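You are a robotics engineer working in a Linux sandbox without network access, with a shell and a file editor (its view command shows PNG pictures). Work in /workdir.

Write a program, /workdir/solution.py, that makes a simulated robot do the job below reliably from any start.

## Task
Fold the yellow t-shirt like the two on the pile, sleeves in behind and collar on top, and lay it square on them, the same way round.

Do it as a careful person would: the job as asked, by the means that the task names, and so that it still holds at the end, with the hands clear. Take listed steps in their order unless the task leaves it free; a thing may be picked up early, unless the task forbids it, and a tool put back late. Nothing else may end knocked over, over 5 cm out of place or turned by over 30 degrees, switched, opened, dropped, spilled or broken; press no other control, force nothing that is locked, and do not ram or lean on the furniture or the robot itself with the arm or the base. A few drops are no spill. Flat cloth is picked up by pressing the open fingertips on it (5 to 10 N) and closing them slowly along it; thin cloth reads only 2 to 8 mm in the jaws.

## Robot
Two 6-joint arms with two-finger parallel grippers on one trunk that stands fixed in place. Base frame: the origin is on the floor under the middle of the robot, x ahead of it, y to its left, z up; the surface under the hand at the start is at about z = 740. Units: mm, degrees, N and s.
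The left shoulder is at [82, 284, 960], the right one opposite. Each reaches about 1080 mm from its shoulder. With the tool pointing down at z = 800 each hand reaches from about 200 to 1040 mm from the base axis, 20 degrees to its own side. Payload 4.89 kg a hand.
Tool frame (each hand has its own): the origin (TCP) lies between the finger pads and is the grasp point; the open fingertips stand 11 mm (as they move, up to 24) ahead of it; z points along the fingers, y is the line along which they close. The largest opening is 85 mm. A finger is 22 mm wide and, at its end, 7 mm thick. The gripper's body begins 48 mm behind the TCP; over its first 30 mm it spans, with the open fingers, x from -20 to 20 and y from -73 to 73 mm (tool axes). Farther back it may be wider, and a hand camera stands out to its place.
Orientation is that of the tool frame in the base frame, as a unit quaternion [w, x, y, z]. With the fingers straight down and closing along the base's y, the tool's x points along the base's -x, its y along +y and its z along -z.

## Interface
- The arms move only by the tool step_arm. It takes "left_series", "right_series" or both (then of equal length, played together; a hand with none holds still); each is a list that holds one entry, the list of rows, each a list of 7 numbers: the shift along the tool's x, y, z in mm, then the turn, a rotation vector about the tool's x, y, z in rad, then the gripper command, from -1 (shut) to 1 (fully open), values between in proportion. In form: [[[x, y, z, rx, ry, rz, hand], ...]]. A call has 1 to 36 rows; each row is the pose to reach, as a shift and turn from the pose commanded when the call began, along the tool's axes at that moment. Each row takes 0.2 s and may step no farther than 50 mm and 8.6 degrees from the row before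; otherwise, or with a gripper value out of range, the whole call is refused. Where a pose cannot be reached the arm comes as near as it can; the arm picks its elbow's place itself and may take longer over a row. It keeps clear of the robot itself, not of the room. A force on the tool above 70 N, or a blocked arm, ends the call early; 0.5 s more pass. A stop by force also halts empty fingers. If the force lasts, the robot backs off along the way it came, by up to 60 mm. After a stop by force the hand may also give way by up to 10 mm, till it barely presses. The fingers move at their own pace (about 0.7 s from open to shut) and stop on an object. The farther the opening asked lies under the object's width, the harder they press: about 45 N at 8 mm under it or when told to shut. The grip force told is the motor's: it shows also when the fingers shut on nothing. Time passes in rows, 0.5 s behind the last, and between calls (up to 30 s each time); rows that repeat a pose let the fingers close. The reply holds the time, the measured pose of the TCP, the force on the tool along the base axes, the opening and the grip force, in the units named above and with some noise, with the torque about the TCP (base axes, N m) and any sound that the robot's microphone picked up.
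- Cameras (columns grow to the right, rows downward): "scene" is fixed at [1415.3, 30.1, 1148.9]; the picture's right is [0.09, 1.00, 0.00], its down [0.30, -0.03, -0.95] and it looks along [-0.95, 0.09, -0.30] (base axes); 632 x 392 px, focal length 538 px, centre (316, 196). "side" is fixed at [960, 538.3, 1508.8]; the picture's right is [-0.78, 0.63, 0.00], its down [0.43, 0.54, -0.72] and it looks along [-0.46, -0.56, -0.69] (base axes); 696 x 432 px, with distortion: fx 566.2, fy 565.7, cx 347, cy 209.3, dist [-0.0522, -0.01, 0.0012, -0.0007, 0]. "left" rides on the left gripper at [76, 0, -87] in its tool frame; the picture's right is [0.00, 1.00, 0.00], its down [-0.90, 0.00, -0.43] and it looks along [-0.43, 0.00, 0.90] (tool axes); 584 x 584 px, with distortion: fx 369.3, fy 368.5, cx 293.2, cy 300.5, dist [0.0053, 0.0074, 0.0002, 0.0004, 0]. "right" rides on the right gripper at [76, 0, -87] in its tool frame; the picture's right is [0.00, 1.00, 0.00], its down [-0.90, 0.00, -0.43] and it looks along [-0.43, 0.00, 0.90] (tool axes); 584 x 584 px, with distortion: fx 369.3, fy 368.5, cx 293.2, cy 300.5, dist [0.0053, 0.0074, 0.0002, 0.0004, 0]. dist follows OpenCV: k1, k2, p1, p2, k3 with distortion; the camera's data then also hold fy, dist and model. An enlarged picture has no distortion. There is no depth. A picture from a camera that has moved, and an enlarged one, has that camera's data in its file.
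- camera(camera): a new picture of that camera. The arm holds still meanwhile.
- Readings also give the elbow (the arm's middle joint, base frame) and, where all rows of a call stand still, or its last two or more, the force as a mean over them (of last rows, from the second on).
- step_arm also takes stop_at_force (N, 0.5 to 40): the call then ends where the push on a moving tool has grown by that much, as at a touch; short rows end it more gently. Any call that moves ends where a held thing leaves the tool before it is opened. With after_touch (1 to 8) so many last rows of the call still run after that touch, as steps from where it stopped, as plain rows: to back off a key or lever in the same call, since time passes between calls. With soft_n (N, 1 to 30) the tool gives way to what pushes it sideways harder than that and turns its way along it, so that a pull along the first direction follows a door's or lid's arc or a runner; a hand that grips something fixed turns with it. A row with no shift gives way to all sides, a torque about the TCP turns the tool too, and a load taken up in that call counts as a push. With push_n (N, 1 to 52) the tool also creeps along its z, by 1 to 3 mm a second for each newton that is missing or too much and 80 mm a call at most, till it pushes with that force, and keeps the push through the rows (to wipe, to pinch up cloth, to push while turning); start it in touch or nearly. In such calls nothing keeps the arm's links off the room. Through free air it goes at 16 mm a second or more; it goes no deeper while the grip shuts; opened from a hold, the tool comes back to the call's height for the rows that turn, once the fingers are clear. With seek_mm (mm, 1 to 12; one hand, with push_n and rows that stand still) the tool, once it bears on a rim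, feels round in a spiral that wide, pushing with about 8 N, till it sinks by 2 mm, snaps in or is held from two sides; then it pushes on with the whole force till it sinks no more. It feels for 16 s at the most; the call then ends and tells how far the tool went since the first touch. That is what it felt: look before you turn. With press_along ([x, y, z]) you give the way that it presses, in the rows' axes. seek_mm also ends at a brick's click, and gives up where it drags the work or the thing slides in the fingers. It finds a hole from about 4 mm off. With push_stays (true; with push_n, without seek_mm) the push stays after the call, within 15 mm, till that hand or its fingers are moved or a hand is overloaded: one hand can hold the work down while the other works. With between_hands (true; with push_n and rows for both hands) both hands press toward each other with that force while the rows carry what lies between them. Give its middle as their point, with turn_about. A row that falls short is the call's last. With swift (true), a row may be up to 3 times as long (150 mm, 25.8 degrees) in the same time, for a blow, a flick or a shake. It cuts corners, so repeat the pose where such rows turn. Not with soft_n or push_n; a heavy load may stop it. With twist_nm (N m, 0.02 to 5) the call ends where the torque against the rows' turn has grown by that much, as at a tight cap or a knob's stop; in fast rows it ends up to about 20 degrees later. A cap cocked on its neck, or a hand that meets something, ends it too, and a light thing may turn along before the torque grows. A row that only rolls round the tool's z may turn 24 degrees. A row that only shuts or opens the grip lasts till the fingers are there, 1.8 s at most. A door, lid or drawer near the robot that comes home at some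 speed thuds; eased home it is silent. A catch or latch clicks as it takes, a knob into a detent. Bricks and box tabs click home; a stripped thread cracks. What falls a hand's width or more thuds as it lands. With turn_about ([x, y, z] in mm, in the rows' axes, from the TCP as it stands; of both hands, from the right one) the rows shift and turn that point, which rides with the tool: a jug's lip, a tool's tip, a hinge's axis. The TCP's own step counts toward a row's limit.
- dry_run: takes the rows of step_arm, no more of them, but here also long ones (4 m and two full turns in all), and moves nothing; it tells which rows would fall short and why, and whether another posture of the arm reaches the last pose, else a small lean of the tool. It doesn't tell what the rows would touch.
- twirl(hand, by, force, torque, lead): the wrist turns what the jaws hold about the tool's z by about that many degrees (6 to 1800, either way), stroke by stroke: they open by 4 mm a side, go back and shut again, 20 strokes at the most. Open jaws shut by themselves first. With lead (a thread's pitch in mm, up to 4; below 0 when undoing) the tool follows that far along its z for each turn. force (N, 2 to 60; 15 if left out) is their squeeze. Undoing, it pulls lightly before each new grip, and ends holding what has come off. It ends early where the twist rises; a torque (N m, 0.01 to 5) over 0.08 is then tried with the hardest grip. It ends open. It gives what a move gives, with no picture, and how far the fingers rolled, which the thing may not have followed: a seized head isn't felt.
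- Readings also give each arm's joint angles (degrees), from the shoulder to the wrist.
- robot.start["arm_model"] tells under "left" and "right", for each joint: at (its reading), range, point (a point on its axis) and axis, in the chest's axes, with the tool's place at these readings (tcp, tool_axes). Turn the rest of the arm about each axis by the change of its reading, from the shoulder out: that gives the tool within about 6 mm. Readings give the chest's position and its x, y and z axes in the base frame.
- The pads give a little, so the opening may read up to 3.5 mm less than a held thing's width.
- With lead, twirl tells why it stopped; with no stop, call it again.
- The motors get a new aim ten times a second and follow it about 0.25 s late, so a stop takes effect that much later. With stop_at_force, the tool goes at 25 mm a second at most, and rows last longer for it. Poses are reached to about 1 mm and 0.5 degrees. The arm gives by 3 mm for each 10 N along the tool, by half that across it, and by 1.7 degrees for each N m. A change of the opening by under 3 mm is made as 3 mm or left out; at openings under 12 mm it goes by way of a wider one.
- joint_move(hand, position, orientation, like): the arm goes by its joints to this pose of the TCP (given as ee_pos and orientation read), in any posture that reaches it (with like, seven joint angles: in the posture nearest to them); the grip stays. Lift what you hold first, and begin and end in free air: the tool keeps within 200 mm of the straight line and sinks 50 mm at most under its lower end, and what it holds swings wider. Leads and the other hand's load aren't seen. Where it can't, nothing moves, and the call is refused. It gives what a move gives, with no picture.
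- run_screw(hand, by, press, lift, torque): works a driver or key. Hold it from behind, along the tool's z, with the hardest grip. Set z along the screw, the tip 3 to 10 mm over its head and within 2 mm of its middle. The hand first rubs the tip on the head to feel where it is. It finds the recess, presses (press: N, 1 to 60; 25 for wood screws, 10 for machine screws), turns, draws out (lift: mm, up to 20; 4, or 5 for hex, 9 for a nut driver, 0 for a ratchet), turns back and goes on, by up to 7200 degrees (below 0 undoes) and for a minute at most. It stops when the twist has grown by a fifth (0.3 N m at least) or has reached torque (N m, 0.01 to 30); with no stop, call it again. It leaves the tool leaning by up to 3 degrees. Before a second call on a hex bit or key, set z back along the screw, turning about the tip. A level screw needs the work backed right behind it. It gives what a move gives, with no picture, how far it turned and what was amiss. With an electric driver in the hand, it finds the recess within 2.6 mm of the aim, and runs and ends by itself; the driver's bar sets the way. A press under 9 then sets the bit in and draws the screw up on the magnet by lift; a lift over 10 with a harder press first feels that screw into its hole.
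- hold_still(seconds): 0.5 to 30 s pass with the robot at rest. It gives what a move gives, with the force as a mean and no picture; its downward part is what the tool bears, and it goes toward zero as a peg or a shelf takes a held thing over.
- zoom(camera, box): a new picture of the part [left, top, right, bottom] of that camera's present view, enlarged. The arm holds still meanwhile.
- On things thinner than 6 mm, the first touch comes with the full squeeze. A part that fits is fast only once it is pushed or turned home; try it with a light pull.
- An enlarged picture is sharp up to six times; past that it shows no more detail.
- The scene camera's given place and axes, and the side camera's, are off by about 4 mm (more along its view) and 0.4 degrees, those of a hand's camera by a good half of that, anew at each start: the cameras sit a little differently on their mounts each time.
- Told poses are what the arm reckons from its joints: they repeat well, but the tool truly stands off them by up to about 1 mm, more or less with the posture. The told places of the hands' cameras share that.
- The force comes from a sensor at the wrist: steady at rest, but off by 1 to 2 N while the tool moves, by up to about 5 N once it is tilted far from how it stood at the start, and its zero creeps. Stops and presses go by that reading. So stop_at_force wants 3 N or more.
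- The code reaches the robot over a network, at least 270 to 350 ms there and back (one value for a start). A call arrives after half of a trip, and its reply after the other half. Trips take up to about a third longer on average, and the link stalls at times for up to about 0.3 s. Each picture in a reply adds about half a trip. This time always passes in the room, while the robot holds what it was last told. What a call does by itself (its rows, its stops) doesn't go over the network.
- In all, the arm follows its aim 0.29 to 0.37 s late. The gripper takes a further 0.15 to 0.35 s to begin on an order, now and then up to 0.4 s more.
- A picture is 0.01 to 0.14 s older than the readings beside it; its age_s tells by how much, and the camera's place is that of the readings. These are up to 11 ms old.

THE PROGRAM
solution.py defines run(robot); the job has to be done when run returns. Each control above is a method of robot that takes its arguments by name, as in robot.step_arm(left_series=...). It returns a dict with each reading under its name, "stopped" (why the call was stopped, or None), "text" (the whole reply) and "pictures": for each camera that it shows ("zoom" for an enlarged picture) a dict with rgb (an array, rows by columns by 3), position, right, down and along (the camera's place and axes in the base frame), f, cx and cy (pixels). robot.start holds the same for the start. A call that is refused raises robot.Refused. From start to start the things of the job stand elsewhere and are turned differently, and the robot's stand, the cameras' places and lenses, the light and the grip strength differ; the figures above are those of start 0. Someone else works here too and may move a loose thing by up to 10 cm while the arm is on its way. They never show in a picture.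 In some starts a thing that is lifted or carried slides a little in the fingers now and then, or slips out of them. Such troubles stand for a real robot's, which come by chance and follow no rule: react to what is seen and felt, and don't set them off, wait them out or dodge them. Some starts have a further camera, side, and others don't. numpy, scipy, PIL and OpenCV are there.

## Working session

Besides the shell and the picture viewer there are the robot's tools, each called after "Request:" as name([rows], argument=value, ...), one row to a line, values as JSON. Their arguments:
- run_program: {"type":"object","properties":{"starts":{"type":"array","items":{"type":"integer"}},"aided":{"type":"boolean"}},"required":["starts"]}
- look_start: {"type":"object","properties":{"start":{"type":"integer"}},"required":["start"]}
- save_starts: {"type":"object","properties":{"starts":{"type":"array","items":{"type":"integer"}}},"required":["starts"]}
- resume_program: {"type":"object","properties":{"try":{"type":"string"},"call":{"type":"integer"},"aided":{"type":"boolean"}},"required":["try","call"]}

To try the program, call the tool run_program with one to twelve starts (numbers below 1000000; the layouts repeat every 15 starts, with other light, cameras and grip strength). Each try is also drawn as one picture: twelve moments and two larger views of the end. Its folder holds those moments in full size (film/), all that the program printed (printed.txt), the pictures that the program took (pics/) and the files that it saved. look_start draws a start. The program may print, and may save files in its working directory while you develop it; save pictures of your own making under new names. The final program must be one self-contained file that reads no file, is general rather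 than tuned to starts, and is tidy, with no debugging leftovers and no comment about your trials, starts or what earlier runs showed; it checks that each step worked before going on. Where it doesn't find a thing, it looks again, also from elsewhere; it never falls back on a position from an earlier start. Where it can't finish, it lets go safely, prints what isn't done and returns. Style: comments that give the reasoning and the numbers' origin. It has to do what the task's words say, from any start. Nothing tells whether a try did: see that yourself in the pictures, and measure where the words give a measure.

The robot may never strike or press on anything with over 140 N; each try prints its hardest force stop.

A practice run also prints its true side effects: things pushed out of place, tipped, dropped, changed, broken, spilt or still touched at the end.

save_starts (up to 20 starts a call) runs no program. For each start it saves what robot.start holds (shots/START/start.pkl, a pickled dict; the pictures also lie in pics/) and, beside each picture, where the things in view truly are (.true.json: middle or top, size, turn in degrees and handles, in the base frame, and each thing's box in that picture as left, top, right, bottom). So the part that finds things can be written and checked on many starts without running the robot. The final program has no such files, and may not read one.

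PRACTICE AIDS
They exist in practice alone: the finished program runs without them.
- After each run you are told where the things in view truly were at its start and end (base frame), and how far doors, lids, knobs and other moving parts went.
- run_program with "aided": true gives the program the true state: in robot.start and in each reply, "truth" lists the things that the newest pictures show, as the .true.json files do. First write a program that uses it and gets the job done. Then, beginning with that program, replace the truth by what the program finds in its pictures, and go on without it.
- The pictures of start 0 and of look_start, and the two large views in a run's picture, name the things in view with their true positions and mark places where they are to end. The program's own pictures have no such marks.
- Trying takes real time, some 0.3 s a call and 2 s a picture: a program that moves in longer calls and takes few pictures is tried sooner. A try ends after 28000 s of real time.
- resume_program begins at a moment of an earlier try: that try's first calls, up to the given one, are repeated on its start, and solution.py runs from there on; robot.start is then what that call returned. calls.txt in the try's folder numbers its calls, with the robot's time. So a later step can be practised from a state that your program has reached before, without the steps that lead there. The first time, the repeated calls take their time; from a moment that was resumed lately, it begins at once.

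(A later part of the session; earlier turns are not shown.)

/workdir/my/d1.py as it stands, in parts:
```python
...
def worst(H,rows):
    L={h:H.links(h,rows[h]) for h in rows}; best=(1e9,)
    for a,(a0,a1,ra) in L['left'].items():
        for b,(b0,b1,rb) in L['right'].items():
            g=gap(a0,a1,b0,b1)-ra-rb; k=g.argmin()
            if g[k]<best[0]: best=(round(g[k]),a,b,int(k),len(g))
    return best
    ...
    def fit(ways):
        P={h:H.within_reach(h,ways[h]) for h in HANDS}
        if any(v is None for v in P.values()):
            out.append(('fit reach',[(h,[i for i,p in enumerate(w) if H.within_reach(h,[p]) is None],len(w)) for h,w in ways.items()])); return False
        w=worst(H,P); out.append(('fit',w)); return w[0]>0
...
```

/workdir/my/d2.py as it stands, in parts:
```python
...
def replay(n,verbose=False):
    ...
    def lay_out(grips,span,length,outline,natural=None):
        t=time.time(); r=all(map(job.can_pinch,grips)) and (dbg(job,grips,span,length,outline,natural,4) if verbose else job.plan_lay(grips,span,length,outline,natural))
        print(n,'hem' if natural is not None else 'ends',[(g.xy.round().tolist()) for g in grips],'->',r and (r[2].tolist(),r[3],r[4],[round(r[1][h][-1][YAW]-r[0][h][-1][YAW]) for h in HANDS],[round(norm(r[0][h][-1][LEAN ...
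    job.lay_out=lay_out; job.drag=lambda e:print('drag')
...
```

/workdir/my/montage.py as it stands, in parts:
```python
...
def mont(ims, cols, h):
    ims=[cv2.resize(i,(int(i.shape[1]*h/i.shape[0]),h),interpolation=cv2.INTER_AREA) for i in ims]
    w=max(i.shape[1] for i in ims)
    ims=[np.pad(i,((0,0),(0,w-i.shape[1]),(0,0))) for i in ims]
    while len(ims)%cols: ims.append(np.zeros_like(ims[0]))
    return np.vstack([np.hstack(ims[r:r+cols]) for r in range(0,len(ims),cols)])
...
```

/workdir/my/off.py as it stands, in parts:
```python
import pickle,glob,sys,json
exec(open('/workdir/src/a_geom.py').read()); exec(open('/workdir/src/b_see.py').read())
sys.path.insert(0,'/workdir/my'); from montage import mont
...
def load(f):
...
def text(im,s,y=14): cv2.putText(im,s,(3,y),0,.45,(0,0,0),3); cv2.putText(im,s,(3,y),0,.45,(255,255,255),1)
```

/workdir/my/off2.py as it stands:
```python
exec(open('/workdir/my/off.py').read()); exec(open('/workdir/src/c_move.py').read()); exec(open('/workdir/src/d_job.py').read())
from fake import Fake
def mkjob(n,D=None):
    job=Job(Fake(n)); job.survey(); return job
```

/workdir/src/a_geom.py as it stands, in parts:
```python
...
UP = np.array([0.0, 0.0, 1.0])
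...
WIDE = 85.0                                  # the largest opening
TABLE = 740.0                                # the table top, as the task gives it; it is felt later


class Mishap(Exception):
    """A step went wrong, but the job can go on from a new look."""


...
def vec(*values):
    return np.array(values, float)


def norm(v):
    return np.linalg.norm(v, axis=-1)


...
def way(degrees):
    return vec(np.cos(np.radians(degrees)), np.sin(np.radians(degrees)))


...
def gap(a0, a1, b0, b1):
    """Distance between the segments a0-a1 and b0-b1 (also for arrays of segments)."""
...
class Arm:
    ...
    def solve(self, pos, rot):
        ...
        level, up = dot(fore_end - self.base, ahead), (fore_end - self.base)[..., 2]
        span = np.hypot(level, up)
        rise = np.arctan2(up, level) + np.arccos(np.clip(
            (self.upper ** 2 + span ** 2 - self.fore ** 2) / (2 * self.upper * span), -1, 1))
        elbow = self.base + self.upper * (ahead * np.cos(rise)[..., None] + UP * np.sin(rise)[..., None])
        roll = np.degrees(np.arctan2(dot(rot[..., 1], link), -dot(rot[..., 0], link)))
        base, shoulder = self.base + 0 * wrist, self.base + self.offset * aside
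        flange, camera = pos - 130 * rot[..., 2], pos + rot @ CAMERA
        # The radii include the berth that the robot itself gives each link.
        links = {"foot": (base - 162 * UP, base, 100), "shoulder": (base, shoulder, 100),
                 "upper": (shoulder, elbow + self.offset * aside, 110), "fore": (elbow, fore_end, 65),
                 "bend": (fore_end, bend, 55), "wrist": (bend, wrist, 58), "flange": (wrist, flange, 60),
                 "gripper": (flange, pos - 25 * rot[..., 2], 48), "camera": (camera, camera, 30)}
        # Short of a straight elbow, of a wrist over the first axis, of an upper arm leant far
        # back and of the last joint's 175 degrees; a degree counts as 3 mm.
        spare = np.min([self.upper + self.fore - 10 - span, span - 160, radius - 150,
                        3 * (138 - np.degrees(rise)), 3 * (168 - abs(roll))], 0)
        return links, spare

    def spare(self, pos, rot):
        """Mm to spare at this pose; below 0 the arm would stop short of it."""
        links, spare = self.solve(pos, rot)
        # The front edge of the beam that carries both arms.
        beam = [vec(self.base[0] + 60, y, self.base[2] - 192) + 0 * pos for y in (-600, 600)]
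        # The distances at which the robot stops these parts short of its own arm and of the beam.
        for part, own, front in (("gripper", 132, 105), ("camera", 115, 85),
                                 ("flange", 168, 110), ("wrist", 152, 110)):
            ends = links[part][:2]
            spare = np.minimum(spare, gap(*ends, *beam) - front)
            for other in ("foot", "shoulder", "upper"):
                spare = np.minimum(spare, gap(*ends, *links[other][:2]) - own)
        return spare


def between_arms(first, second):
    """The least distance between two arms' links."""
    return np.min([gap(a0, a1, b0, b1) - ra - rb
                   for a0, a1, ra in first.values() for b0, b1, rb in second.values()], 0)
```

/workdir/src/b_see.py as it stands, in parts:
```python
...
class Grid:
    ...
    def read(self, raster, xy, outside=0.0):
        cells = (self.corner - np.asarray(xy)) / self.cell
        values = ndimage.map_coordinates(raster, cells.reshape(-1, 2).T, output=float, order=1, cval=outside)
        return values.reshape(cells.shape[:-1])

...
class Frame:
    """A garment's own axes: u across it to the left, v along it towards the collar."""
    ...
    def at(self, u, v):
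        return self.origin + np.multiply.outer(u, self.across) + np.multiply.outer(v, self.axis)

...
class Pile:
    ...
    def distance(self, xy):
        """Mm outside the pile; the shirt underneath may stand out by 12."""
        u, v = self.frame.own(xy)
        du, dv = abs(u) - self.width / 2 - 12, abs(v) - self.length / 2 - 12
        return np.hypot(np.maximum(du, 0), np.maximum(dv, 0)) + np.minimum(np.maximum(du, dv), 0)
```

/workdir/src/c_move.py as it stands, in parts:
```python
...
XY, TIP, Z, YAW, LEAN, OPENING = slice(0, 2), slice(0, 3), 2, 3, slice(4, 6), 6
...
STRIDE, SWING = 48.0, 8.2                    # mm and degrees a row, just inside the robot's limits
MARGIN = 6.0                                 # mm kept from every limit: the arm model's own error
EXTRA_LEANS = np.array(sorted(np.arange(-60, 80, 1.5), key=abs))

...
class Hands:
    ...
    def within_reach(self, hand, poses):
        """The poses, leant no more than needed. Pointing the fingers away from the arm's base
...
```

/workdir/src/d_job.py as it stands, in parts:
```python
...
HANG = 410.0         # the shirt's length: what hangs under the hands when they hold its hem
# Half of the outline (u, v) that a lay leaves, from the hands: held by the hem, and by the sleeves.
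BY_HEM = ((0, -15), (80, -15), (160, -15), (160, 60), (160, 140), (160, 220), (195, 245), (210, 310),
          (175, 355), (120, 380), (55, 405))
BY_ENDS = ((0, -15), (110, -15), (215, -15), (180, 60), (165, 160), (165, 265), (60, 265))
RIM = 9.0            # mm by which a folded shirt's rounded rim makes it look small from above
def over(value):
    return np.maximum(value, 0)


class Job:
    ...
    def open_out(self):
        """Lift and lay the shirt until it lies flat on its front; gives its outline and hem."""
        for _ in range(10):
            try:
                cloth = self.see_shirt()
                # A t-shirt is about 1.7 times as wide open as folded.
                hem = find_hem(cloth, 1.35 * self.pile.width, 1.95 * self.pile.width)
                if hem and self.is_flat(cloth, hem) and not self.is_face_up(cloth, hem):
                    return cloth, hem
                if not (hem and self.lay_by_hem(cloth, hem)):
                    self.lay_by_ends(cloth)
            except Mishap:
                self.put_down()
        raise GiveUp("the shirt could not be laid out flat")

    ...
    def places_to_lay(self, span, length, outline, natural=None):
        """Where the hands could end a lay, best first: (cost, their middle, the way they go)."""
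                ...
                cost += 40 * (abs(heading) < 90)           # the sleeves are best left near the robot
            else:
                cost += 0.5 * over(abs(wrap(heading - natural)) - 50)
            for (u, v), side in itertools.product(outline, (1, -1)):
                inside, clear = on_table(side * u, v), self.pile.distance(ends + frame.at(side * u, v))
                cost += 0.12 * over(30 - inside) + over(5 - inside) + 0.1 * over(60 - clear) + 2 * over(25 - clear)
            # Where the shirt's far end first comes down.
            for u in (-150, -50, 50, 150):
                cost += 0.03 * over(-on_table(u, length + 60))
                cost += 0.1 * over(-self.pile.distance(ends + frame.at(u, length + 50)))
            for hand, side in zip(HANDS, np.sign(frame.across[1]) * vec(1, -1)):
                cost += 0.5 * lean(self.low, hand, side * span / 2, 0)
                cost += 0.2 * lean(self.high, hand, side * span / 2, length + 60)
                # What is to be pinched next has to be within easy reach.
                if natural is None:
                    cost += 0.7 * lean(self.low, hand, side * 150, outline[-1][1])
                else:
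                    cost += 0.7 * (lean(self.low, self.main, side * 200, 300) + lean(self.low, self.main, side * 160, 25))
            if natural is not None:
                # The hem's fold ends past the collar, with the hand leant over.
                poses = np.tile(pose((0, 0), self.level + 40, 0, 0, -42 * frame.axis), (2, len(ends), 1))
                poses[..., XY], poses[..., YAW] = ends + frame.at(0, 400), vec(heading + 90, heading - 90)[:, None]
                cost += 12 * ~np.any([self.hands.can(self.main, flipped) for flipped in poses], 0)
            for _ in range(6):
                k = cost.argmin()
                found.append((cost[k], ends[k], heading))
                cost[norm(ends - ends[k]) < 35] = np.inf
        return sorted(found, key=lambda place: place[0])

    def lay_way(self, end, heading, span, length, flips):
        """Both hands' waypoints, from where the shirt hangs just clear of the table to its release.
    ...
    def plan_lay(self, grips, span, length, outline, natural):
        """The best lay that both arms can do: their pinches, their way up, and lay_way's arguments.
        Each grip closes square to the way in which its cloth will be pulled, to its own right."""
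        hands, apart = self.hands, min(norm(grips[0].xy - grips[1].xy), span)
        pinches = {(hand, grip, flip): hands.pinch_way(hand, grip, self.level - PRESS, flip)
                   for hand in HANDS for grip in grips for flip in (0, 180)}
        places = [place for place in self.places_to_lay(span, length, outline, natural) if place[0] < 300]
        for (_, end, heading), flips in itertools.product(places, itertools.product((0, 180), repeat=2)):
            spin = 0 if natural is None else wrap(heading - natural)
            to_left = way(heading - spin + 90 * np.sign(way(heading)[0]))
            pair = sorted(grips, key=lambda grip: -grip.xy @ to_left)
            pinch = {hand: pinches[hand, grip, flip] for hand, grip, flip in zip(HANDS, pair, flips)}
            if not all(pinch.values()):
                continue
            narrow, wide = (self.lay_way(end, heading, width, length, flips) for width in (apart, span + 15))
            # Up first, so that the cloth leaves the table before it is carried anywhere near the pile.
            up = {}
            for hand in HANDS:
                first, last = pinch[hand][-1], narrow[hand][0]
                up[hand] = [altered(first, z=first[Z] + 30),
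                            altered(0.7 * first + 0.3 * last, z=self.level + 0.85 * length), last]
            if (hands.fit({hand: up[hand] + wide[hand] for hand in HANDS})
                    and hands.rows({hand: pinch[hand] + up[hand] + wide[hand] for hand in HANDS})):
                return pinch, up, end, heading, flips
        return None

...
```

```bash
cd /workdir && ls runs | head -30 | tr '\n' ' '; ls runs/006_start0; cat my/e8.py | head -50; head -c 1500 runs/006_start0/log.txt; grep -h "blocked" runs/007_start*/log.txt | cut -c1-260 | head -5; head -c 600 runs/007_start10/calls.txt
```

```text
002_start0 003_start0 003_start10 003_start2 005_start0 005_start10 005_start11 005_start14 005_start15 005_start17 005_start2 005_start20 005_start25 005_start29 005_start5 005_start6 006_start0 006_start10 006_start11 006_start2 007_start0 007_start10 007_start12 007_start13 007_start14 007_start2 007_start3 007_start4 007_start5 007_start7 calls.txt
dry.pkl
film
film.png
log.txt
pics
printed.txt
solution.py
def edge_fold(job,hand,edge,d,width,flip,bite=18,onto=17,drop=42,under=0.):
    H=job.hands; level=job.level-PRESS+under; opening=bite+12
    a=edge+bite*d; yaw=bearing(d)+90+flip
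    down=H.pinch_pose(hand,a-d*opening/2,level,yaw,opening)
    if down is None: return None
    pinch=[altered(down,z=down[Z]+r) for r in(90,35,12,0,-.1)]
    flat=altered(down,xy=a-d*opening/2,z=level)
    ws=list(np.linspace(opening,6,5)[1:])+[0,0,0]; lag=[opening]+ws
    for k,(w,w0) in enumerate(zip(ws,lag)):
        p=H.on_tips(altered(flat,xy=a-d*max(w0,6)/2),max(w0,6)); p[OPENING]=w; p[Z]+=.05*k; pinch.append(p)
    first=pinch[-1]; T=2*width-12-2*bite+3; arc=[]
    for t,h,l in((.08,.2,0),(.28,.43,.15),(.5,.58,.45),(.72,.47,.7),(.9,.22,.9),(1,0,1)):
        arc.append(altered(first,xy=first[XY]+d*T*t,z=job.level+under*(1-t)+onto*t+h*T,lean=first[LEAN]-drop*l*d,opening=0))
    e=arc[-1]
    rel=[altered(e,opening=22),altered(e,xy=e[XY]+(bite+14)*d,z=e[Z]+4,opening=22),altered(e,xy=e[XY]+(bite+30)*d,z=e[Z]+90,lean=e[LEAN]*.6,opening=22)]
    return pinch,arc,rel
def do_fold(job,spy,items,tag,**k):
    H=job.hands; best=None
    for hs in (list(itertools.permutations(HANDS,len(items)))):
        for flips in itertools.product((0,180),repeat=len(items)):
            w={h:edge_fold(job,h,*it,f,**k) for h,it,f in zip(hs,items,flips)}
            rows=all(w.values()) and H.rows({h:sum(w[h],[]) for h in w})
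            if rows:
                c=len(rows[hs[0]])+sum(norm(w[h][0][3][LEAN]) for h in w)
                if best is None or c<best[0]: best=(c,w,rows)
    if best is None: log('NO PLAN',tag); return
    _,w,rows=best
    if len(w)==1: H.make_way(*rows,H.links(*rows,*rows.values()))
    c=lift(np.mean([it[0]+it[1]*it[2] for it in items],0),770); half=130 if len(w)==1 else 230
    def sh(t):
        for cam in('scene','side'): shot(spy,c,half,tag+t,cam)
    H.move({h:w[h][0] for h in w}); H.move({h:w[h][1][:3] for h in w},stride=30); sh('apex'); H.move({h:w[h][1][3:] for h in w},stride=30); sh('end')
    H.move({h:w[h][2] for h in w},stride=20); sh('free')
def run(robot):
    spy,job=resumed(robot,739.8,(781,59),781,(480,-110)); H=job.hands
    try:
        cloth=peek(job,'flat',620); hem=find_hem(cloth,240,350)[0]; F=hem.frame; o=94; log('frame',F.origin,bearing(F.axis),hem.width)
        def point(kind,side):
            d=-side*F.across
            u,v=F.own(cloth.edge)
            if kind=='s':
                k=np.argmax(np.where(v>240,side*u,-1e9)); return cloth.edge[k],d,side*u[k]-o
            vv=F.own(hem.corner[side])[1]+20 if kind=='h' else 200
            r=cloth.reach(F.at(0,vv+10),-d); return F.at(side*r,vv),d,r-o
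        do_fold(job,spy,[point('s',1),point('h',1)],'L'); cloth=peek(job,'L')
        do_fold(job,spy,[point('s',-1)],'Rs'); cloth=peek(job,'Rs')
        do_fold(job,spy,[point('h',-1)],'Rh'); cloth=peek(job,'Rh')
    except Exception: log(traceback.format_exc())
t=1.9 real=3 rows=5 | l [520.0, 330.1, 1000.2] err [0.0, 0.1, 0.2] F=[0.0, 0.0, 0.2] w=40.3 | r [519.5, -420.4, 1000.0] err [-0.5, -0.4, 0.0] F=[-0.1, -0.2, -0.4] w=39.9 
t=163.2 #60 real=90 | l20 [322, -115, 810] F=[0.4, -1.9, -1.8] w=7.6 | r20 [474, -299, 808] F=[-1.4, 1.3, -0.4] w=4.8 stopped in row 15 (left hand): the arm was blocked (arm near the other arm); the commanded
put down stopped in row 15 (left hand): the arm was blocked (arm near the other arm); the commanded pose is now the measured one
<run_path>.Mishap: stopped in row 15 (left hand): the arm was blocked (arm near the other arm); the commanded pose is now the measured one
1 2.0 s step_arm
2 3.4 s hold_still
3 3.7 s camera
4 4.2 s camera
5 6.3 s step_arm
6 7.6 s hold_still
7 8.0 s camera
8 8.5 s camera
9 12.8 s step_arm
10 14.1 s hold_still
11 14.4 s camera
12 17.7 s step_arm
13 20.1 s step_arm
14 21.6 s step_arm
15 24.4 s step_arm
16 26.9 s step_arm
17 28.4 s step_arm
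18 31.6 s step_arm
19 33.0 s hold_still
20 33.3 s camera
21 36.0 s step_arm
22 37.4 s hold_still
23 37.7 s camera
24 39.9 s step_arm
25 41.3 s hold_still
26 41.6 s camera
27 53.9 s step_arm
28 57.9 s step_arm
29 63.8 s step_arm
30 65.5 s step_arm
31 67.7 s step_arm
32 74.9 s step_arm
33 78.3 s ste
```

```bash
cd /workdir && cat runs/006_start0/solution.py | tail -60 | cut -c1-220; python3 - <<'EOF'
import pickle,collections
for n in (0,2,10,11):
    d=pickle.load(open(f'/workdir/runs/006_start{n}/dry.pkl','rb')); print(n,len(d),type(d))
    x=d[0] if isinstance(d,list) else d; print(str(x)[:700])
EOF
```

```text
            t0=time.time()
            s.last=s.r.step_arm(**args,**kw)
            msg=f"t={s.last['t']:.1f} real={time.time()-t0:.0f} rows={len(pa[i:i+36])}"
            for h,pa in paths.items():
                p,R,g=pa[i:i+36][-1]; s.w[h]=g; s.cmd[h]=(p,R)
                F=A(s.last[h+'_contact_force'])
                if s.last['stopped'] or 'push_n' in kw or np.linalg.norm(s.pos(h)-p)>2+.4*np.linalg.norm(F): s.sync(h)
                msg+=f" | {h[0]} {s.pos(h).round(1).tolist()} err {(s.pos(h)-p).round(1).tolist()} F={F.tolist()} w={s.last[h+'_grip_width']}"
            log(msg,(s.last['stopped'] or '')[:70])
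            if s.last['stopped']: break
        return s.last
    def go(s,v=48,left=None,right=None,wr=8.,**kw):
        return s.play(s.paths({h:x for h,x in (('left',left),('right',right)) if x},v,wr),**kw)
    def pic(s,c,tag='',centre=None):
        r=s.r.camera(camera=c); s.last=r; s.note(r)
        p=r['pictures'][c]
        if s.y: log('pic',c,tag,{k:s.y[k] for k in('own_corners','neck','top_z','lies_open')})
        if tag:
            s.n+=1
            pickle.dump({'pic':{**p,'rgb':cv2.imencode('.png',p['rgb'])[1]},'truth':s.y,'read':{k:v for k,v in r.items() if k not in('pictures','truth')}},open(f'p{s.n:02d}_{tag}.pkl','wb'))
            if centre is not None: cv2.imwrite(f'o{s.n:02d}_{tag}.jpg',ortho(p,centre)[:,:,::-1])
        return p
def pinch_rows(xy,R,w0,z0,press=2.,step=9.,settle=1):
    """waypoints: come down open, close following the fingertip arc"""
    zt=R[:,2]; at=lambda w,dz:P(xy,z0+dz)-zt*tip(w)
    out=[(at(w0,45),R,w0),(at(w0,12),R,w0),(at(w0,-press),R,w0)]+[(at(w0,-press-.05*(k+1)),R,w0) for k in range(settle)]
    ws=np.linspace(w0,0,int(np.ceil(w0/step))+1)[1:]
    for k,w in enumerate(ws): out.append((at(max(w,12),-press-.06*(k%2)),R,w))
    out.append((at(12,-press+.1),R,0))
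    return out
IDS={(194, -682, 1248): 3, (1381, -96, 1231): 23, (85, -535, 1249): 8, (1059, -552, 1165): 5, (1228, 354, 1199): 17, (162, -598, 1175): 35, (1334, 44, 1121): 26, (1336, 264, 1064): 27, (870, 245, 1254): 21, (1377, -179, 
def start_id(robot):
    p=robot.start['pictures']['scene']['position']
    return min(IDS.items(),key=lambda kv:np.linalg.norm(A(kv[0])-p))[1]
def rows_for(b,h,poses,w):
    p0,R0=b.cmd[h]
    return [[[*map(float,R0.T@(p-p0)),*map(float,Rot.from_matrix(R0.T@R).as_rotvec()),float(w/42.5-1)] for p,R in poses]]
def run(robot):
    b=Bot(robot); sid=start_id(robot); rng=np.random.default_rng(sid); out=[]
    b.go(left=[(A(520,330,1000),down(0),40)],right=[(A(520,-420,1000),down(0),40)])
    t0=time.time()
    for k in range(260):
        try:
            if sid in(0,2,5):
                h='right'; phi=np.radians(rng.uniform(-60,75)); z=rng.choice([765,765,850,1000,1170]); yaw=rng.uniform(-130,130)
                td=rng.uniform(0,2*np.pi); ta=rng.uniform(0,40)
                R=Rot.from_rotvec(np.radians(ta)*A(np.cos(td),np.sin(td),0)).as_matrix()@down(yaw)
                poses=[(A(60+r*np.cos(phi),-420+r*np.sin(phi),z),R) for r in np.arange(480,55,-12.5)]
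                r=robot.dry_run(right_series=rows_for(b,h,poses,40)); out.append(({'right':poses},r['text']))
            else:
                c=A(rng.uniform(330,750),rng.uniform(-400,100),rng.choice([765,850,1100])); ang=np.radians(rng.uniform(-90,90)); e=A(np.sin(ang),np.cos(ang),0)
                ps={}
                for h,sg in(('left',1),('right',-1)):
                    td=rng.uniform(0,2*np.pi); ta=rng.uniform(0,25)
                    R=Rot.from_rotvec(np.radians(ta)*A(np.cos(td),np.sin(td),0)).as_matrix()@down(rng.uniform(-100,100))
                    ps[h]=[(c+sg*e*d/2,R) for d in np.arange(480,55,-12.5)]
                r=robot.dry_run(**{h+'_series':rows_for(b,h,ps[h],40) for h in HANDS}); out.append((ps,r['text']))
        except robot.Refused as ex: log('refused',ex)
        if time.time()-t0>200: break
    pickle.dump(out,open('dry.pkl','wb'))
0 183 <class 'list'>
({'right': [(array([ 491.45849276, -209.65844676,  850.        ]), array([[ 0.50337002,  0.86227102, -0.05574329],
       [ 0.74430335, -0.39992687,  0.53485608],
       [ 0.43889765, -0.31072044, -0.8431024 ]])), (array([ 480.22259452, -215.13609137,  850.        ]), array([[ 0.50337002,  0.86227102, -0.05574329],
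       [ 0.74430335, -0.39992687,  0.53485608],
       [ 0.43889765, -0.31072044, -0.8431024 ]])), (array([ 468.98669627, -220.61373599,  850.        ]), array([[ 0.50337002,  0.86227102, -0.05574329],
       [ 0.74430335, -0.39992687,  0.53485608],
       [ 0.43889765, -0.31072044, -0.8431024 ]])), (array([ 457.75079802, -226.0913806 ,  850.        ]), array([[ 0.50337002,  0.862
2 187 <class 'list'>
({'right': [(array([ 496.14565059, -620.44194039,  765.        ]), array([[-0.17980061, -0.95830379, -0.22209366],
       [-0.93516424,  0.09647063,  0.34082439],
       [-0.30518778,  0.26897448, -0.91351691]])), (array([ 484.78769094, -615.2220982 ,  765.        ]), array([[-0.17980061, -0.95830379, -0.22209366],
       [-0.93516424,  0.09647063,  0.34082439],
       [-0.30518778,  0.26897448, -0.91351691]])), (array([ 473.42973129, -610.002256  ,  765.        ]), array([[-0.17980061, -0.95830379, -0.22209366],
       [-0.93516424,  0.09647063,  0.34082439],
       [-0.30518778,  0.26897448, -0.91351691]])), (array([ 462.07177164, -604.7824138 ,  765.        ]), array([[-0.17980061, -0.958
10 161 <class 'list'>
({'left': [(array([ 517.43396645, -187.68392364, 1100.        ]), array([[-0.79015432, -0.61288943,  0.00476346],
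       [-0.61204817,  0.78861057, -0.05907963],
       [ 0.03245277, -0.0495975 , -0.99824191]])), (array([ 523.00914227, -190.50879789, 1100.        ]), array([[-0.79015432, -0.61288943,  0.00476346],
       [-0.61204817,  0.78861057, -0.05907963],
       [ 0.03245277, -0.0495975 , -0.99824191]])), (array([ 528.5843181 , -193.33367215, 1100.        ]), array([[-0.79015432, -0.61288943,  0.00476346],
       [-0.61204817,  0.78861057, -0.05907963],
       [ 0.03245277, -0.0495975 , -0.99824191]])), (array([ 534.15949392, -196.1585464 , 1100.        ]), array([[-0.79015432, -0.6128
11 159 <class 'list'>
({'left': [(array([ 144.97361771, -128.75933992,  850.        ]), array([[-0.02883658,  0.94841105, -0.31572922],
       [ 0.96581459,  0.1078434 ,  0.23573709],
       [ 0.25762497, -0.29813803, -0.91909906]])), (array([ 151.19824968, -129.32188495,  850.        ]), array([[-0.02883658,  0.94841105, -0.31572922],
       [ 0.96581459,  0.1078434 ,  0.23573709],
       [ 0.25762497, -0.29813803, -0.91909906]])), (array([ 157.42288164, -129.88442997,  850.        ]), array([[-0.02883658,  0.94841105, -0.31572922],
       [ 0.96581459,  0.1078434 ,  0.23573709],
       [ 0.25762497, -0.29813803, -0.91909906]])), (array([ 163.64751361, -130.44697499,  850.        ]), array([[-0.02883658,  0.9484
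```

```bash
cd /workdir && cat > my/d3.py <<'EOF'
exec(open('/workdir/my/d1.py').read().split("if __name__")[0])
job=mkjob(0); H=job.hands; H.ground=lambda xy:740
print({k:round(float(getattr(H.arm['right'],k)),1) for k in('upper','fore','offset','wrist_link','hand_link')},H.arm['left'].offset)
for x,y,h in [(700,-320,10),(740,-400,0),(740,-180,30),(700,-180,40),(700,-140,40),(640,-220,-40),(640,-100,40),(680,20,40),(640,-20,30)]:
    w=job.lay_way(vec(x,y),h,285,410,(0,0)); P={k:H.within_reach(k,np.vstack([np.linspace(a,b,6) for a,b in zip(v,v[1:])])) for k,v in w.items()}
    print(x,y,h,all(p is not None for p in P.values()) and worst(H,P))
import collections
for n in(10,11):
    d=pickle.load(open(f'/workdir/runs/006_start{n}/dry.pkl','rb')); print(d[1][1][:400]); print(d[5][1][:400])
EOF
python3 my/d3.py
```

```text
{'upper': 425.0, 'fore': 392.0, 'offset': 134.0, 'wrist_link': 100.0, 'hand_link': 242.1} -134.01144
700 -320 10 (-8, 'gripper', 'upper', 0, 36)
740 -400 0 (39, 'gripper', 'upper', 0, 36)
740 -180 30 (33, 'gripper', 'upper', 0, 36)
700 -180 40 (-16, 'camera', 'upper', 0, 36)
700 -140 40 (5, 'camera', 'upper', 0, 36)
640 -220 -40 (150, 'wrist', 'flange', 0, 36)
640 -100 40 (-11, 'gripper', 'upper', 0, 36)
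680 20 40 (82, 'gripper', 'upper', 0, 36)
640 -20 30 (82, 'gripper', 'upper', 0, 36)
every row is in reach
every row is in reach
every row is in reach
every row is in reach
```

```bash
cd /workdir && python3 - <<'EOF'
p='src/a_geom.py'; s=open(p).read()
s=s.replace('''        # The radii include the berth that the robot itself gives each link.
        links = {"foot": (base - 162 * UP, base, 100), "shoulder": (base, shoulder, 100),
                 "upper": (shoulder, elbow + self.offset * aside, 110), "fore": (elbow, fore_end, 65),''','''        links = {"foot": (base - 162 * UP, base, 80), "shoulder": (base, shoulder, 80),
                 "upper": (shoulder, elbow + self.offset * aside, 80), "fore": (elbow, fore_end, 65),''')
s=s.replace('''        # The distances at which the robot stops these parts short of its own arm and of the beam.
        for part, own, front in (("gripper", 132, 105), ("camera", 115, 85),
                                 ("flange", 168, 110), ("wrist", 152, 110)):
            ends = links[part][:2]
            spare = np.minimum(spare, gap(*ends, *beam) - front)
            for other in ("foot", "shoulder", "upper"):
                spare = np.minimum(spare, gap(*ends, *links[other][:2]) - own)
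        return spare
''','''        for part, berth in BEAM_BERTH.items():
            spare = np.minimum(spare, gap(*links[part][:2], *beam) - berth)
        return np.minimum(spare, hand_to_arm(links, links))


def hand_to_arm(hand, arm):
    """Mm to spare between one arm's hand and wrist and the thick links of the same or the other arm."""
    return np.min([gap(*hand[part][:2], *arm[link][:2]) - berth
                   for part, berth in ARM_BERTH.items() for link in ("foot", "shoulder", "upper")], 0)
''')
s=s.replace('''    """The least distance between two arms' links."""
    return np.min([gap(a0, a1, b0, b1) - ra - rb
                   for a0, a1, ra in first.values() for b0, b1, rb in second.values()], 0)
''','''    """Mm to spare between two arms' links."""
    return np.min([gap(a0, a1, b0, b1) - ra - rb for a0, a1, ra in first.values() for b0, b1, rb in second.values()]
                  + [hand_to_arm(first, second) - MARGIN, hand_to_arm(second, first) - MARGIN], 0)
''')
s=s.replace('''it is felt later
''','''it is felt later
# The robot stops the axis of each of these parts so far from an arm's thick links, and from its beam.
ARM_BERTH = {"gripper": 132, "camera": 115, "flange": 168, "wrist": 152}
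BEAM_BERTH = {"gripper": 105, "camera": 85, "flange": 110, "wrist": 110}
MARGIN = 6.0                                 # mm kept from every limit: the arm model's own error
''')
open(p,'w').write(s)
p='src/c_move.py'; s=open(p).read()
s=s.replace("MARGIN = 6.0                                 # mm kept from every limit: the arm model's own error\n","")
open(p,'w').write(s)
p='src/d_job.py'; s=open(p).read()
s=s.replace('''length + 60)
                # What is''','''length + 60)
                # The other arm's shoulder and upper arm take up the room within 240 mm of its base.
                start = ends + frame.at(side * span / 2, length + 60)
                cost += 0.5 * over(240 - norm(start - self.hands.arm[other(hand)].base[:2]))
                # What is''').replace("for _ in range(6):\n                k = cost","for _ in range(10):\n                k = cost")
s=s.replace("for (_, end, heading), flips in","for (self.cost, end, heading), flips in")
open(p,'w').write(s)
p='my/d2.py'; s=open(p).read()
s=s.replace("r[3],r[4],","r[3],round(job.cost),r[4],")
open(p,'w').write(s)
EOF
time python3 my/d2.py 0,2,3,4,5,7,8,9,10,12,13,14 2>&1 | cut -c1-200
```

```text
0 ends [[896.0, 95.0], [784.0, -21.0]] -> ([340.0, -220.0], 190, 8, (0, 0), [89, 77], [0, 0]) 0.3s
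0 hem [[544.0, -334.0], [520.0, -77.0]] -> ([700.0, -500.0], -10, 35, (180, 0), [-17, -17], [0, 0]) 0.8s
2 ends [[626.0, 19.0], [714.0, -173.0]] -> ([300.0, -320.0], 180, 23, (0, 0), [-69, 51], [0, 0]) 0.5s
2 hem [[864.0, -429.0], [706.0, -248.0]] -> False 0.0s
3 ends [[746.0, -95.0], [873.0, -267.0]] -> ([360.0, -420.0], 180, 13, (0, 0), [-80, 4], [0, 0]) 0.3s
3 hem [[526.0, -552.0], [546.0, -291.0]] -> ([760.0, -180.0], 40, 61, (0, 0), [43, 43], [0, 0]) 0.8s
4 ends [[707.0, -123.0], [816.0, -309.0]] -> ([320.0, -440.0], 170, 26, (0, 0), [-82, -1], [0, 0]) 0.7s
4 hem [[475.0, -604.0], [505.0, -349.0]] -> ([660.0, -540.0], -20, 132, (0, 0), [-15, -15], [0, 0]) 1.3s
5 ends [[626.0, 127.0], [712.0, -66.0]] -> ([320.0, -260.0], 190, 12, (0, 0), [-58, 62], [0, 0]) 0.6s
5 hem [[539.0, -454.0], [484.0, -208.0]] -> ([660.0, -540.0], -20, 44, (180, 0), [-33, -33], [0, 0]) 0.8s
7 ends [[670.0, 459.0], [729.0, 266.0]] -> ([320.0, -260.0], 190, 7, (0, 0), [-60, 67], [0, 12]) 0.3s
7 hem [[476.0, -138.0], [477.0, 116.0]] -> ([620.0, -300.0], -40, 19, (0, 0), [-39, -39], [0, 0]) 0.8s
8 ends [[737.0, -92.0], [883.0, -252.0]] -> ([340.0, -420.0], 180, 16, (0, 0), [-83, -3], [0, 0]) 0.3s
8 hem [[504.0, -581.0], [472.0, -318.0]] -> ([960.0, -340.0], 30, 203, (0, 0), [23, 23], [0, 0]) 1.1s
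9 ends [[921.0, -152.0], [846.0, -294.0]] -> None 0.2s
9 ends [[921.0, -152.0], [736.0, -278.0]] -> None 0.2s
9 ends [[921.0, -152.0], [763.0, -192.0]] -> None 2.3s
drag
9 hem [[598.0, -559.0], [572.0, -309.0]] -> ([680.0, -460.0], -10, 199, (0, 0), [-16, -16], [0, 0]) 1.2s
10 ends [[667.0, 92.0], [754.0, -70.0]] -> ([260.0, -260.0], 180, 15, (0, 0), [-51, 50], [0, 0]) 0.8s
12 ends [[847.0, -55.0], [657.0, -174.0]] -> ([320.0, -360.0], 180, 11, (0, 0), [66, 51], [6, 0]) 0.3s
12 hem [[521.0, -530.0], [500.0, -263.0]] -> ([960.0, -340.0], 30, 93, (0, 0), [25, 25], [0, 0]) 0.8s
13 ends [[683.0, 239.0], [790.0, 363.0]] -> None 1.9s
13 ends [[582.0, 282.0], [790.0, 363.0]] -> ([320.0, -280.0], 190, 8, (180, 0), [85, 71], [0, 0]) 0.3s
13 hem [[560.0, -370.0], [510.0, -119.0]] -> ([620.0, -300.0], -40, 21, (0, 0), [-52, -52], [0, 0]) 0.8s
14 ends [[718.0, 159.0], [766.0, -39.0]] -> ([320.0, -320.0], 190, 14, (0, 0), [-56, 77], [0, 0]) 0.4s
real	0m28.398s
user	0m28.263s
sys	0m0.556s
```

```bash
cd /workdir && cat > my/d4.py <<'EOF'
exec(open('/workdir/my/d1.py').read().split("if __name__")[0])
ims=[]
for n in map(int,sys.argv[1].split(',')):
    job=mkjob(n); H=job.hands; g=job.room
    im=np.zeros(g.shape+(3,),np.uint8)+90; im[job.table>0]=(120,170,120); im[job.pile.distance(g.xy)<-12]=(60,60,220); im=cv2.resize(im,None,fx=2,fy=2,interpolation=0)
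    P=lambda xy:tuple(2*v for v in px(g,xy)); shown=0; msg=[]
    for c,e,h in job.places_to_lay(285,HANG,BY_HEM,0)[:150]:
        ok=None
        for fl in itertools.product((0,180),repeat=2):
            if H.fit(job.lay_way(e,h,300,HANG,fl)): ok=fl; break
        if ok or len(msg)<1:
            f=Frame(e,-way(h)); o=[f.at(u,v) for u,v in BY_HEM]+[f.at(-u,v) for u,v in BY_HEM[::-1]]
            cv2.polylines(im,[np.array([P(p) for p in o])],True,(0,255,255) if ok and not shown else (255,255,255) if ok else (0,0,0),1)
        if ok or len(msg)<4: msg.append((round(c),e.astype(int).tolist(),h,ok))
        shown+=bool(ok)
        if shown>=2: break
    print(n,msg); im=im[100:,330:800]; text(im,str(n)); ims.append(im)
cv2.imwrite('my/v.png',mont(ims,4) if False else np.vstack([np.hstack(ims[i:i+4]) for i in range(0,len(ims),4)]))
EOF
rm -f my/v.png; python3 my/d4.py 0,2,3,4,5,8,9,12,10,11,14,1 | cut -c1-260
```

```text
0 [(35, [700, -500], -10, (180, 0)), (38, [660, -300], 50, None), (40, [740, -500], -10, None), (41, [720, -320], 40, None), (41, [660, -200], -10, (0, 0))]
2 [(29, [920, -340], 10, (0, 0)), (30, [920, -300], 20, (0, 0))]
3 [(45, [720, -180], 50, None), (52, [720, -560], 20, None), (61, [760, -180], 40, (0, 0)), (63, [700, -400], 0, (0, 0))]
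4 [(85, [660, -600], 20, None), (95, [660, -480], -10, None), (105, [660, -440], 0, None), (116, [660, -480], 0, None), (132, [660, -540], -20, (0, 0)), (169, [660, -500], -20, (0, 0))]
5 [(44, [660, -540], -20, (180, 0)), (50, [700, -540], -10, None), (50, [980, -260], 0, None), (52, [620, -340], 50, None), (56, [580, -500], -50, (0, 0))]
8 [(144, [940, -380], 30, None), (151, [940, -340], 40, None), (170, [700, -180], 40, None), (188, [660, -180], 50, None), (203, [960, -340], 30, (0, 0)), (221, [700, -220], 30, (0, 0))]
9 [(148, [680, -580], 20, None), (149, [660, -240], 50, None), (158, [700, -240], 40, None), (172, [700, -240], 50, None), (199, [680, -460], -10, (0, 0)), (229, [740, -200], 40, (0, 0))]
12 [(88, [640, -520], 30, None), (93, [960, -340], 30, (0, 0)), (101, [640, -340], 0, None), (103, [660, -520], 20, None), (125, [660, -100], 50, (180, 180))]
10 [(28, [940, -260], 10, (0, 0)), (29, [940, -300], 0, (0, 0))]
11 [(16, [920, -220], 10, (0, 0)), (19, [920, -200], 20, (0, 0))]
14 [(24, [940, -240], 10, (0, 0)), (25, [920, -220], 20, (0, 0))]
1 [(152, [680, -380], 40, None), (202, [640, -380], 40, None), (216, [640, -420], 40, None), (222, [660, -420], 30, None), (417, [780, -360], 20, (0, 0)), (444, [800, -380], 10, (0, 0))]
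```

View /workdir/my/v.png

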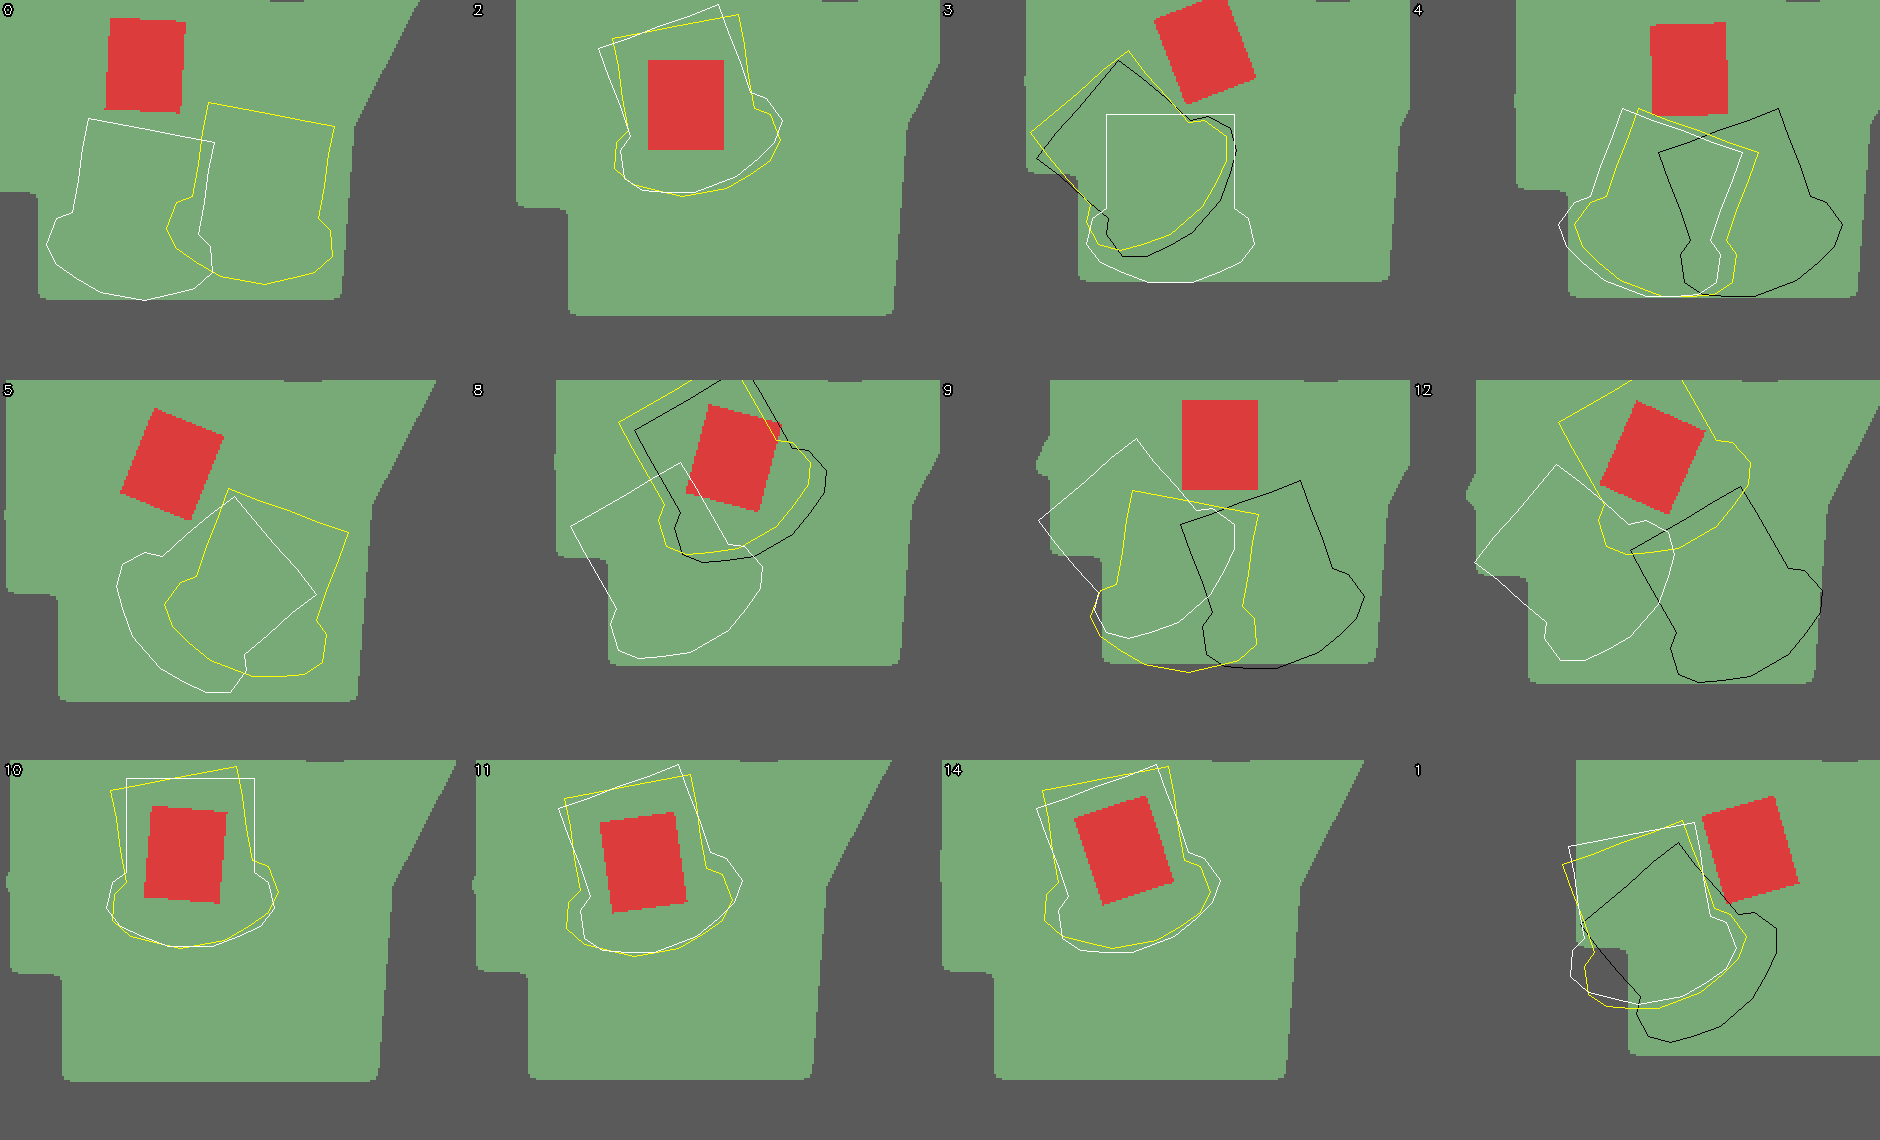

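```bash
cd /workdir && python3 - <<'EOF'
p='src/d_job.py'; s=open(p).read()
s=s.replace("BY_HEM = ((0, -15), (80, -15), (160, -15), (160, 60), (160, 140), (160, 220), (195, 245), (210, 310),\n          (175, 355), (120, 380), (55, 405))","BY_HEM = ((0, 130), (0, 270), (0, -15), (80, -15), (160, -15), (160, 60), (160, 140), (160, 220), (195, 245),\n          (210, 310), (175, 355), (120, 380), (55, 405))")
s=s.replace("BY_ENDS = ((0, -15),","BY_ENDS = ((0, 130), (0, -15),")
open(p,'w').write(s)
p='my/d1.py'; s=open(p).read()
s=s.replace("g=gap(a0,a1,b0,b1)-ra-rb;","T=('foot','shoulder','upper'); g=gap(a0,a1,b0,b1)-max(ra+rb,ARM_BERTH.get(a,0)+6 if b in T else 0,ARM_BERTH.get(b,0)+6 if a in T else 0);")
open(p,'w').write(s)
EOF
cat > my/d3.py <<'EOF'
exec(open('/workdir/my/d1.py').read().split("if __name__")[0])
job=mkjob(0); H=job.hands; H.ground=lambda xy:740
for x,y,h in [(700,-180,40),(660,-240,50),(700,-240,40),(660,-480,-10),(660,-440,0),(680,-580,20),(640,-340,0)]:
  for lean,back in((15,0),(40,0),(15,30),(40,30)):
    out=[]
    for fl in((0,0),(180,0)):
        w=job.lay_way(vec(x,y),h,290,410,fl)
        for k in w: w[k][0][LEAN]*=lean/15; w[k][0][XY]+=back*way(h)
        P={k:H.within_reach(k,v) for k,v in w.items()}
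        out.append(worst(H,P)[:4] if all(p is not None for p in P.values()) else [k for k in P if P[k] is None])
    print(x,y,h,lean,back,out)
EOF
python3 my/d3.py
```

```text
700 -180 40 15 0 [(0, 'camera', 'upper', 0), (2, 'flange', 'upper', 0)]
700 -180 40 40 0 [(20, 'camera', 'upper', 0), (20, 'gripper', 'upper', 0)]
700 -180 40 15 30 [(22, 'camera', 'upper', 0), (9, 'flange', 'upper', 0)]
700 -180 40 40 30 [(39, 'gripper', 'upper', 0), (30, 'gripper', 'upper', 0)]
660 -240 50 15 0 [['right'], ['left', 'right']]
660 -240 50 40 0 [(-13, 'camera', 'upper', 0), ['left']]
660 -240 50 15 30 [(-86, 'gripper', 'upper', 0), ['left']]
660 -240 50 40 30 [(-1, 'camera', 'upper', 0), ['left']]
700 -240 40 15 0 [(-88, 'flange', 'upper', 0), (-88, 'flange', 'upper', 0)]
700 -240 40 40 0 [(-1, 'camera', 'upper', 0), (10, 'flange', 'upper', 0)]
700 -240 40 15 30 [(-16, 'camera', 'upper', 0), (-9, 'flange', 'upper', 0)]
700 -240 40 40 30 [(15, 'camera', 'upper', 0), (17, 'flange', 'upper', 0)]
660 -480 -10 15 0 [(-19, 'gripper', 'upper', 0), (-19, 'gripper', 'upper', 0)]
660 -480 -10 40 0 [(11, 'gripper', 'upper', 0), (11, 'gripper', 'upper', 0)]
660 -480 -10 15 30 [(18, 'gripper', 'upper', 0), (18, 'gripper', 'upper', 0)]
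660 -480 -10 40 30 [(37, 'gripper', 'upper', 0), (37, 'gripper', 'upper', 0)]
660 -440 0 15 0 [(-38, 'gripper', 'upper', 0), (-38, 'gripper', 'upper', 0)]
660 -440 0 40 0 [(-22, 'gripper', 'upper', 0), (-22, 'gripper', 'upper', 0)]
660 -440 0 15 30 [(-10, 'gripper', 'upper', 0), (-10, 'gripper', 'upper', 0)]
660 -440 0 40 30 [(4, 'gripper', 'upper', 0), (4, 'gripper', 'upper', 0)]
680 -580 20 15 0 [['right'], ['left', 'right']]
680 -580 20 40 0 [(-87, 'flange', 'upper', 0), ['left']]
680 -580 20 15 30 [['right'], ['left', 'right']]
680 -580 20 40 30 [(-61, 'flange', 'upper', 0), ['left']]
640 -340 0 15 0 [(-28, 'gripper', 'upper', 0), (-28, 'gripper', 'upper', 0)]
640 -340 0 40 0 [(17, 'gripper', 'upper', 0), (17, 'gripper', 'upper', 0)]
640 -340 0 15 30 [(16, 'gripper', 'upper', 0), (16, 'gripper', 'upper', 0)]
640 -340 0 40 30 [(44, 'gripper', 'upper', 0), (44, 'gripper', 'upper', 0)]
```

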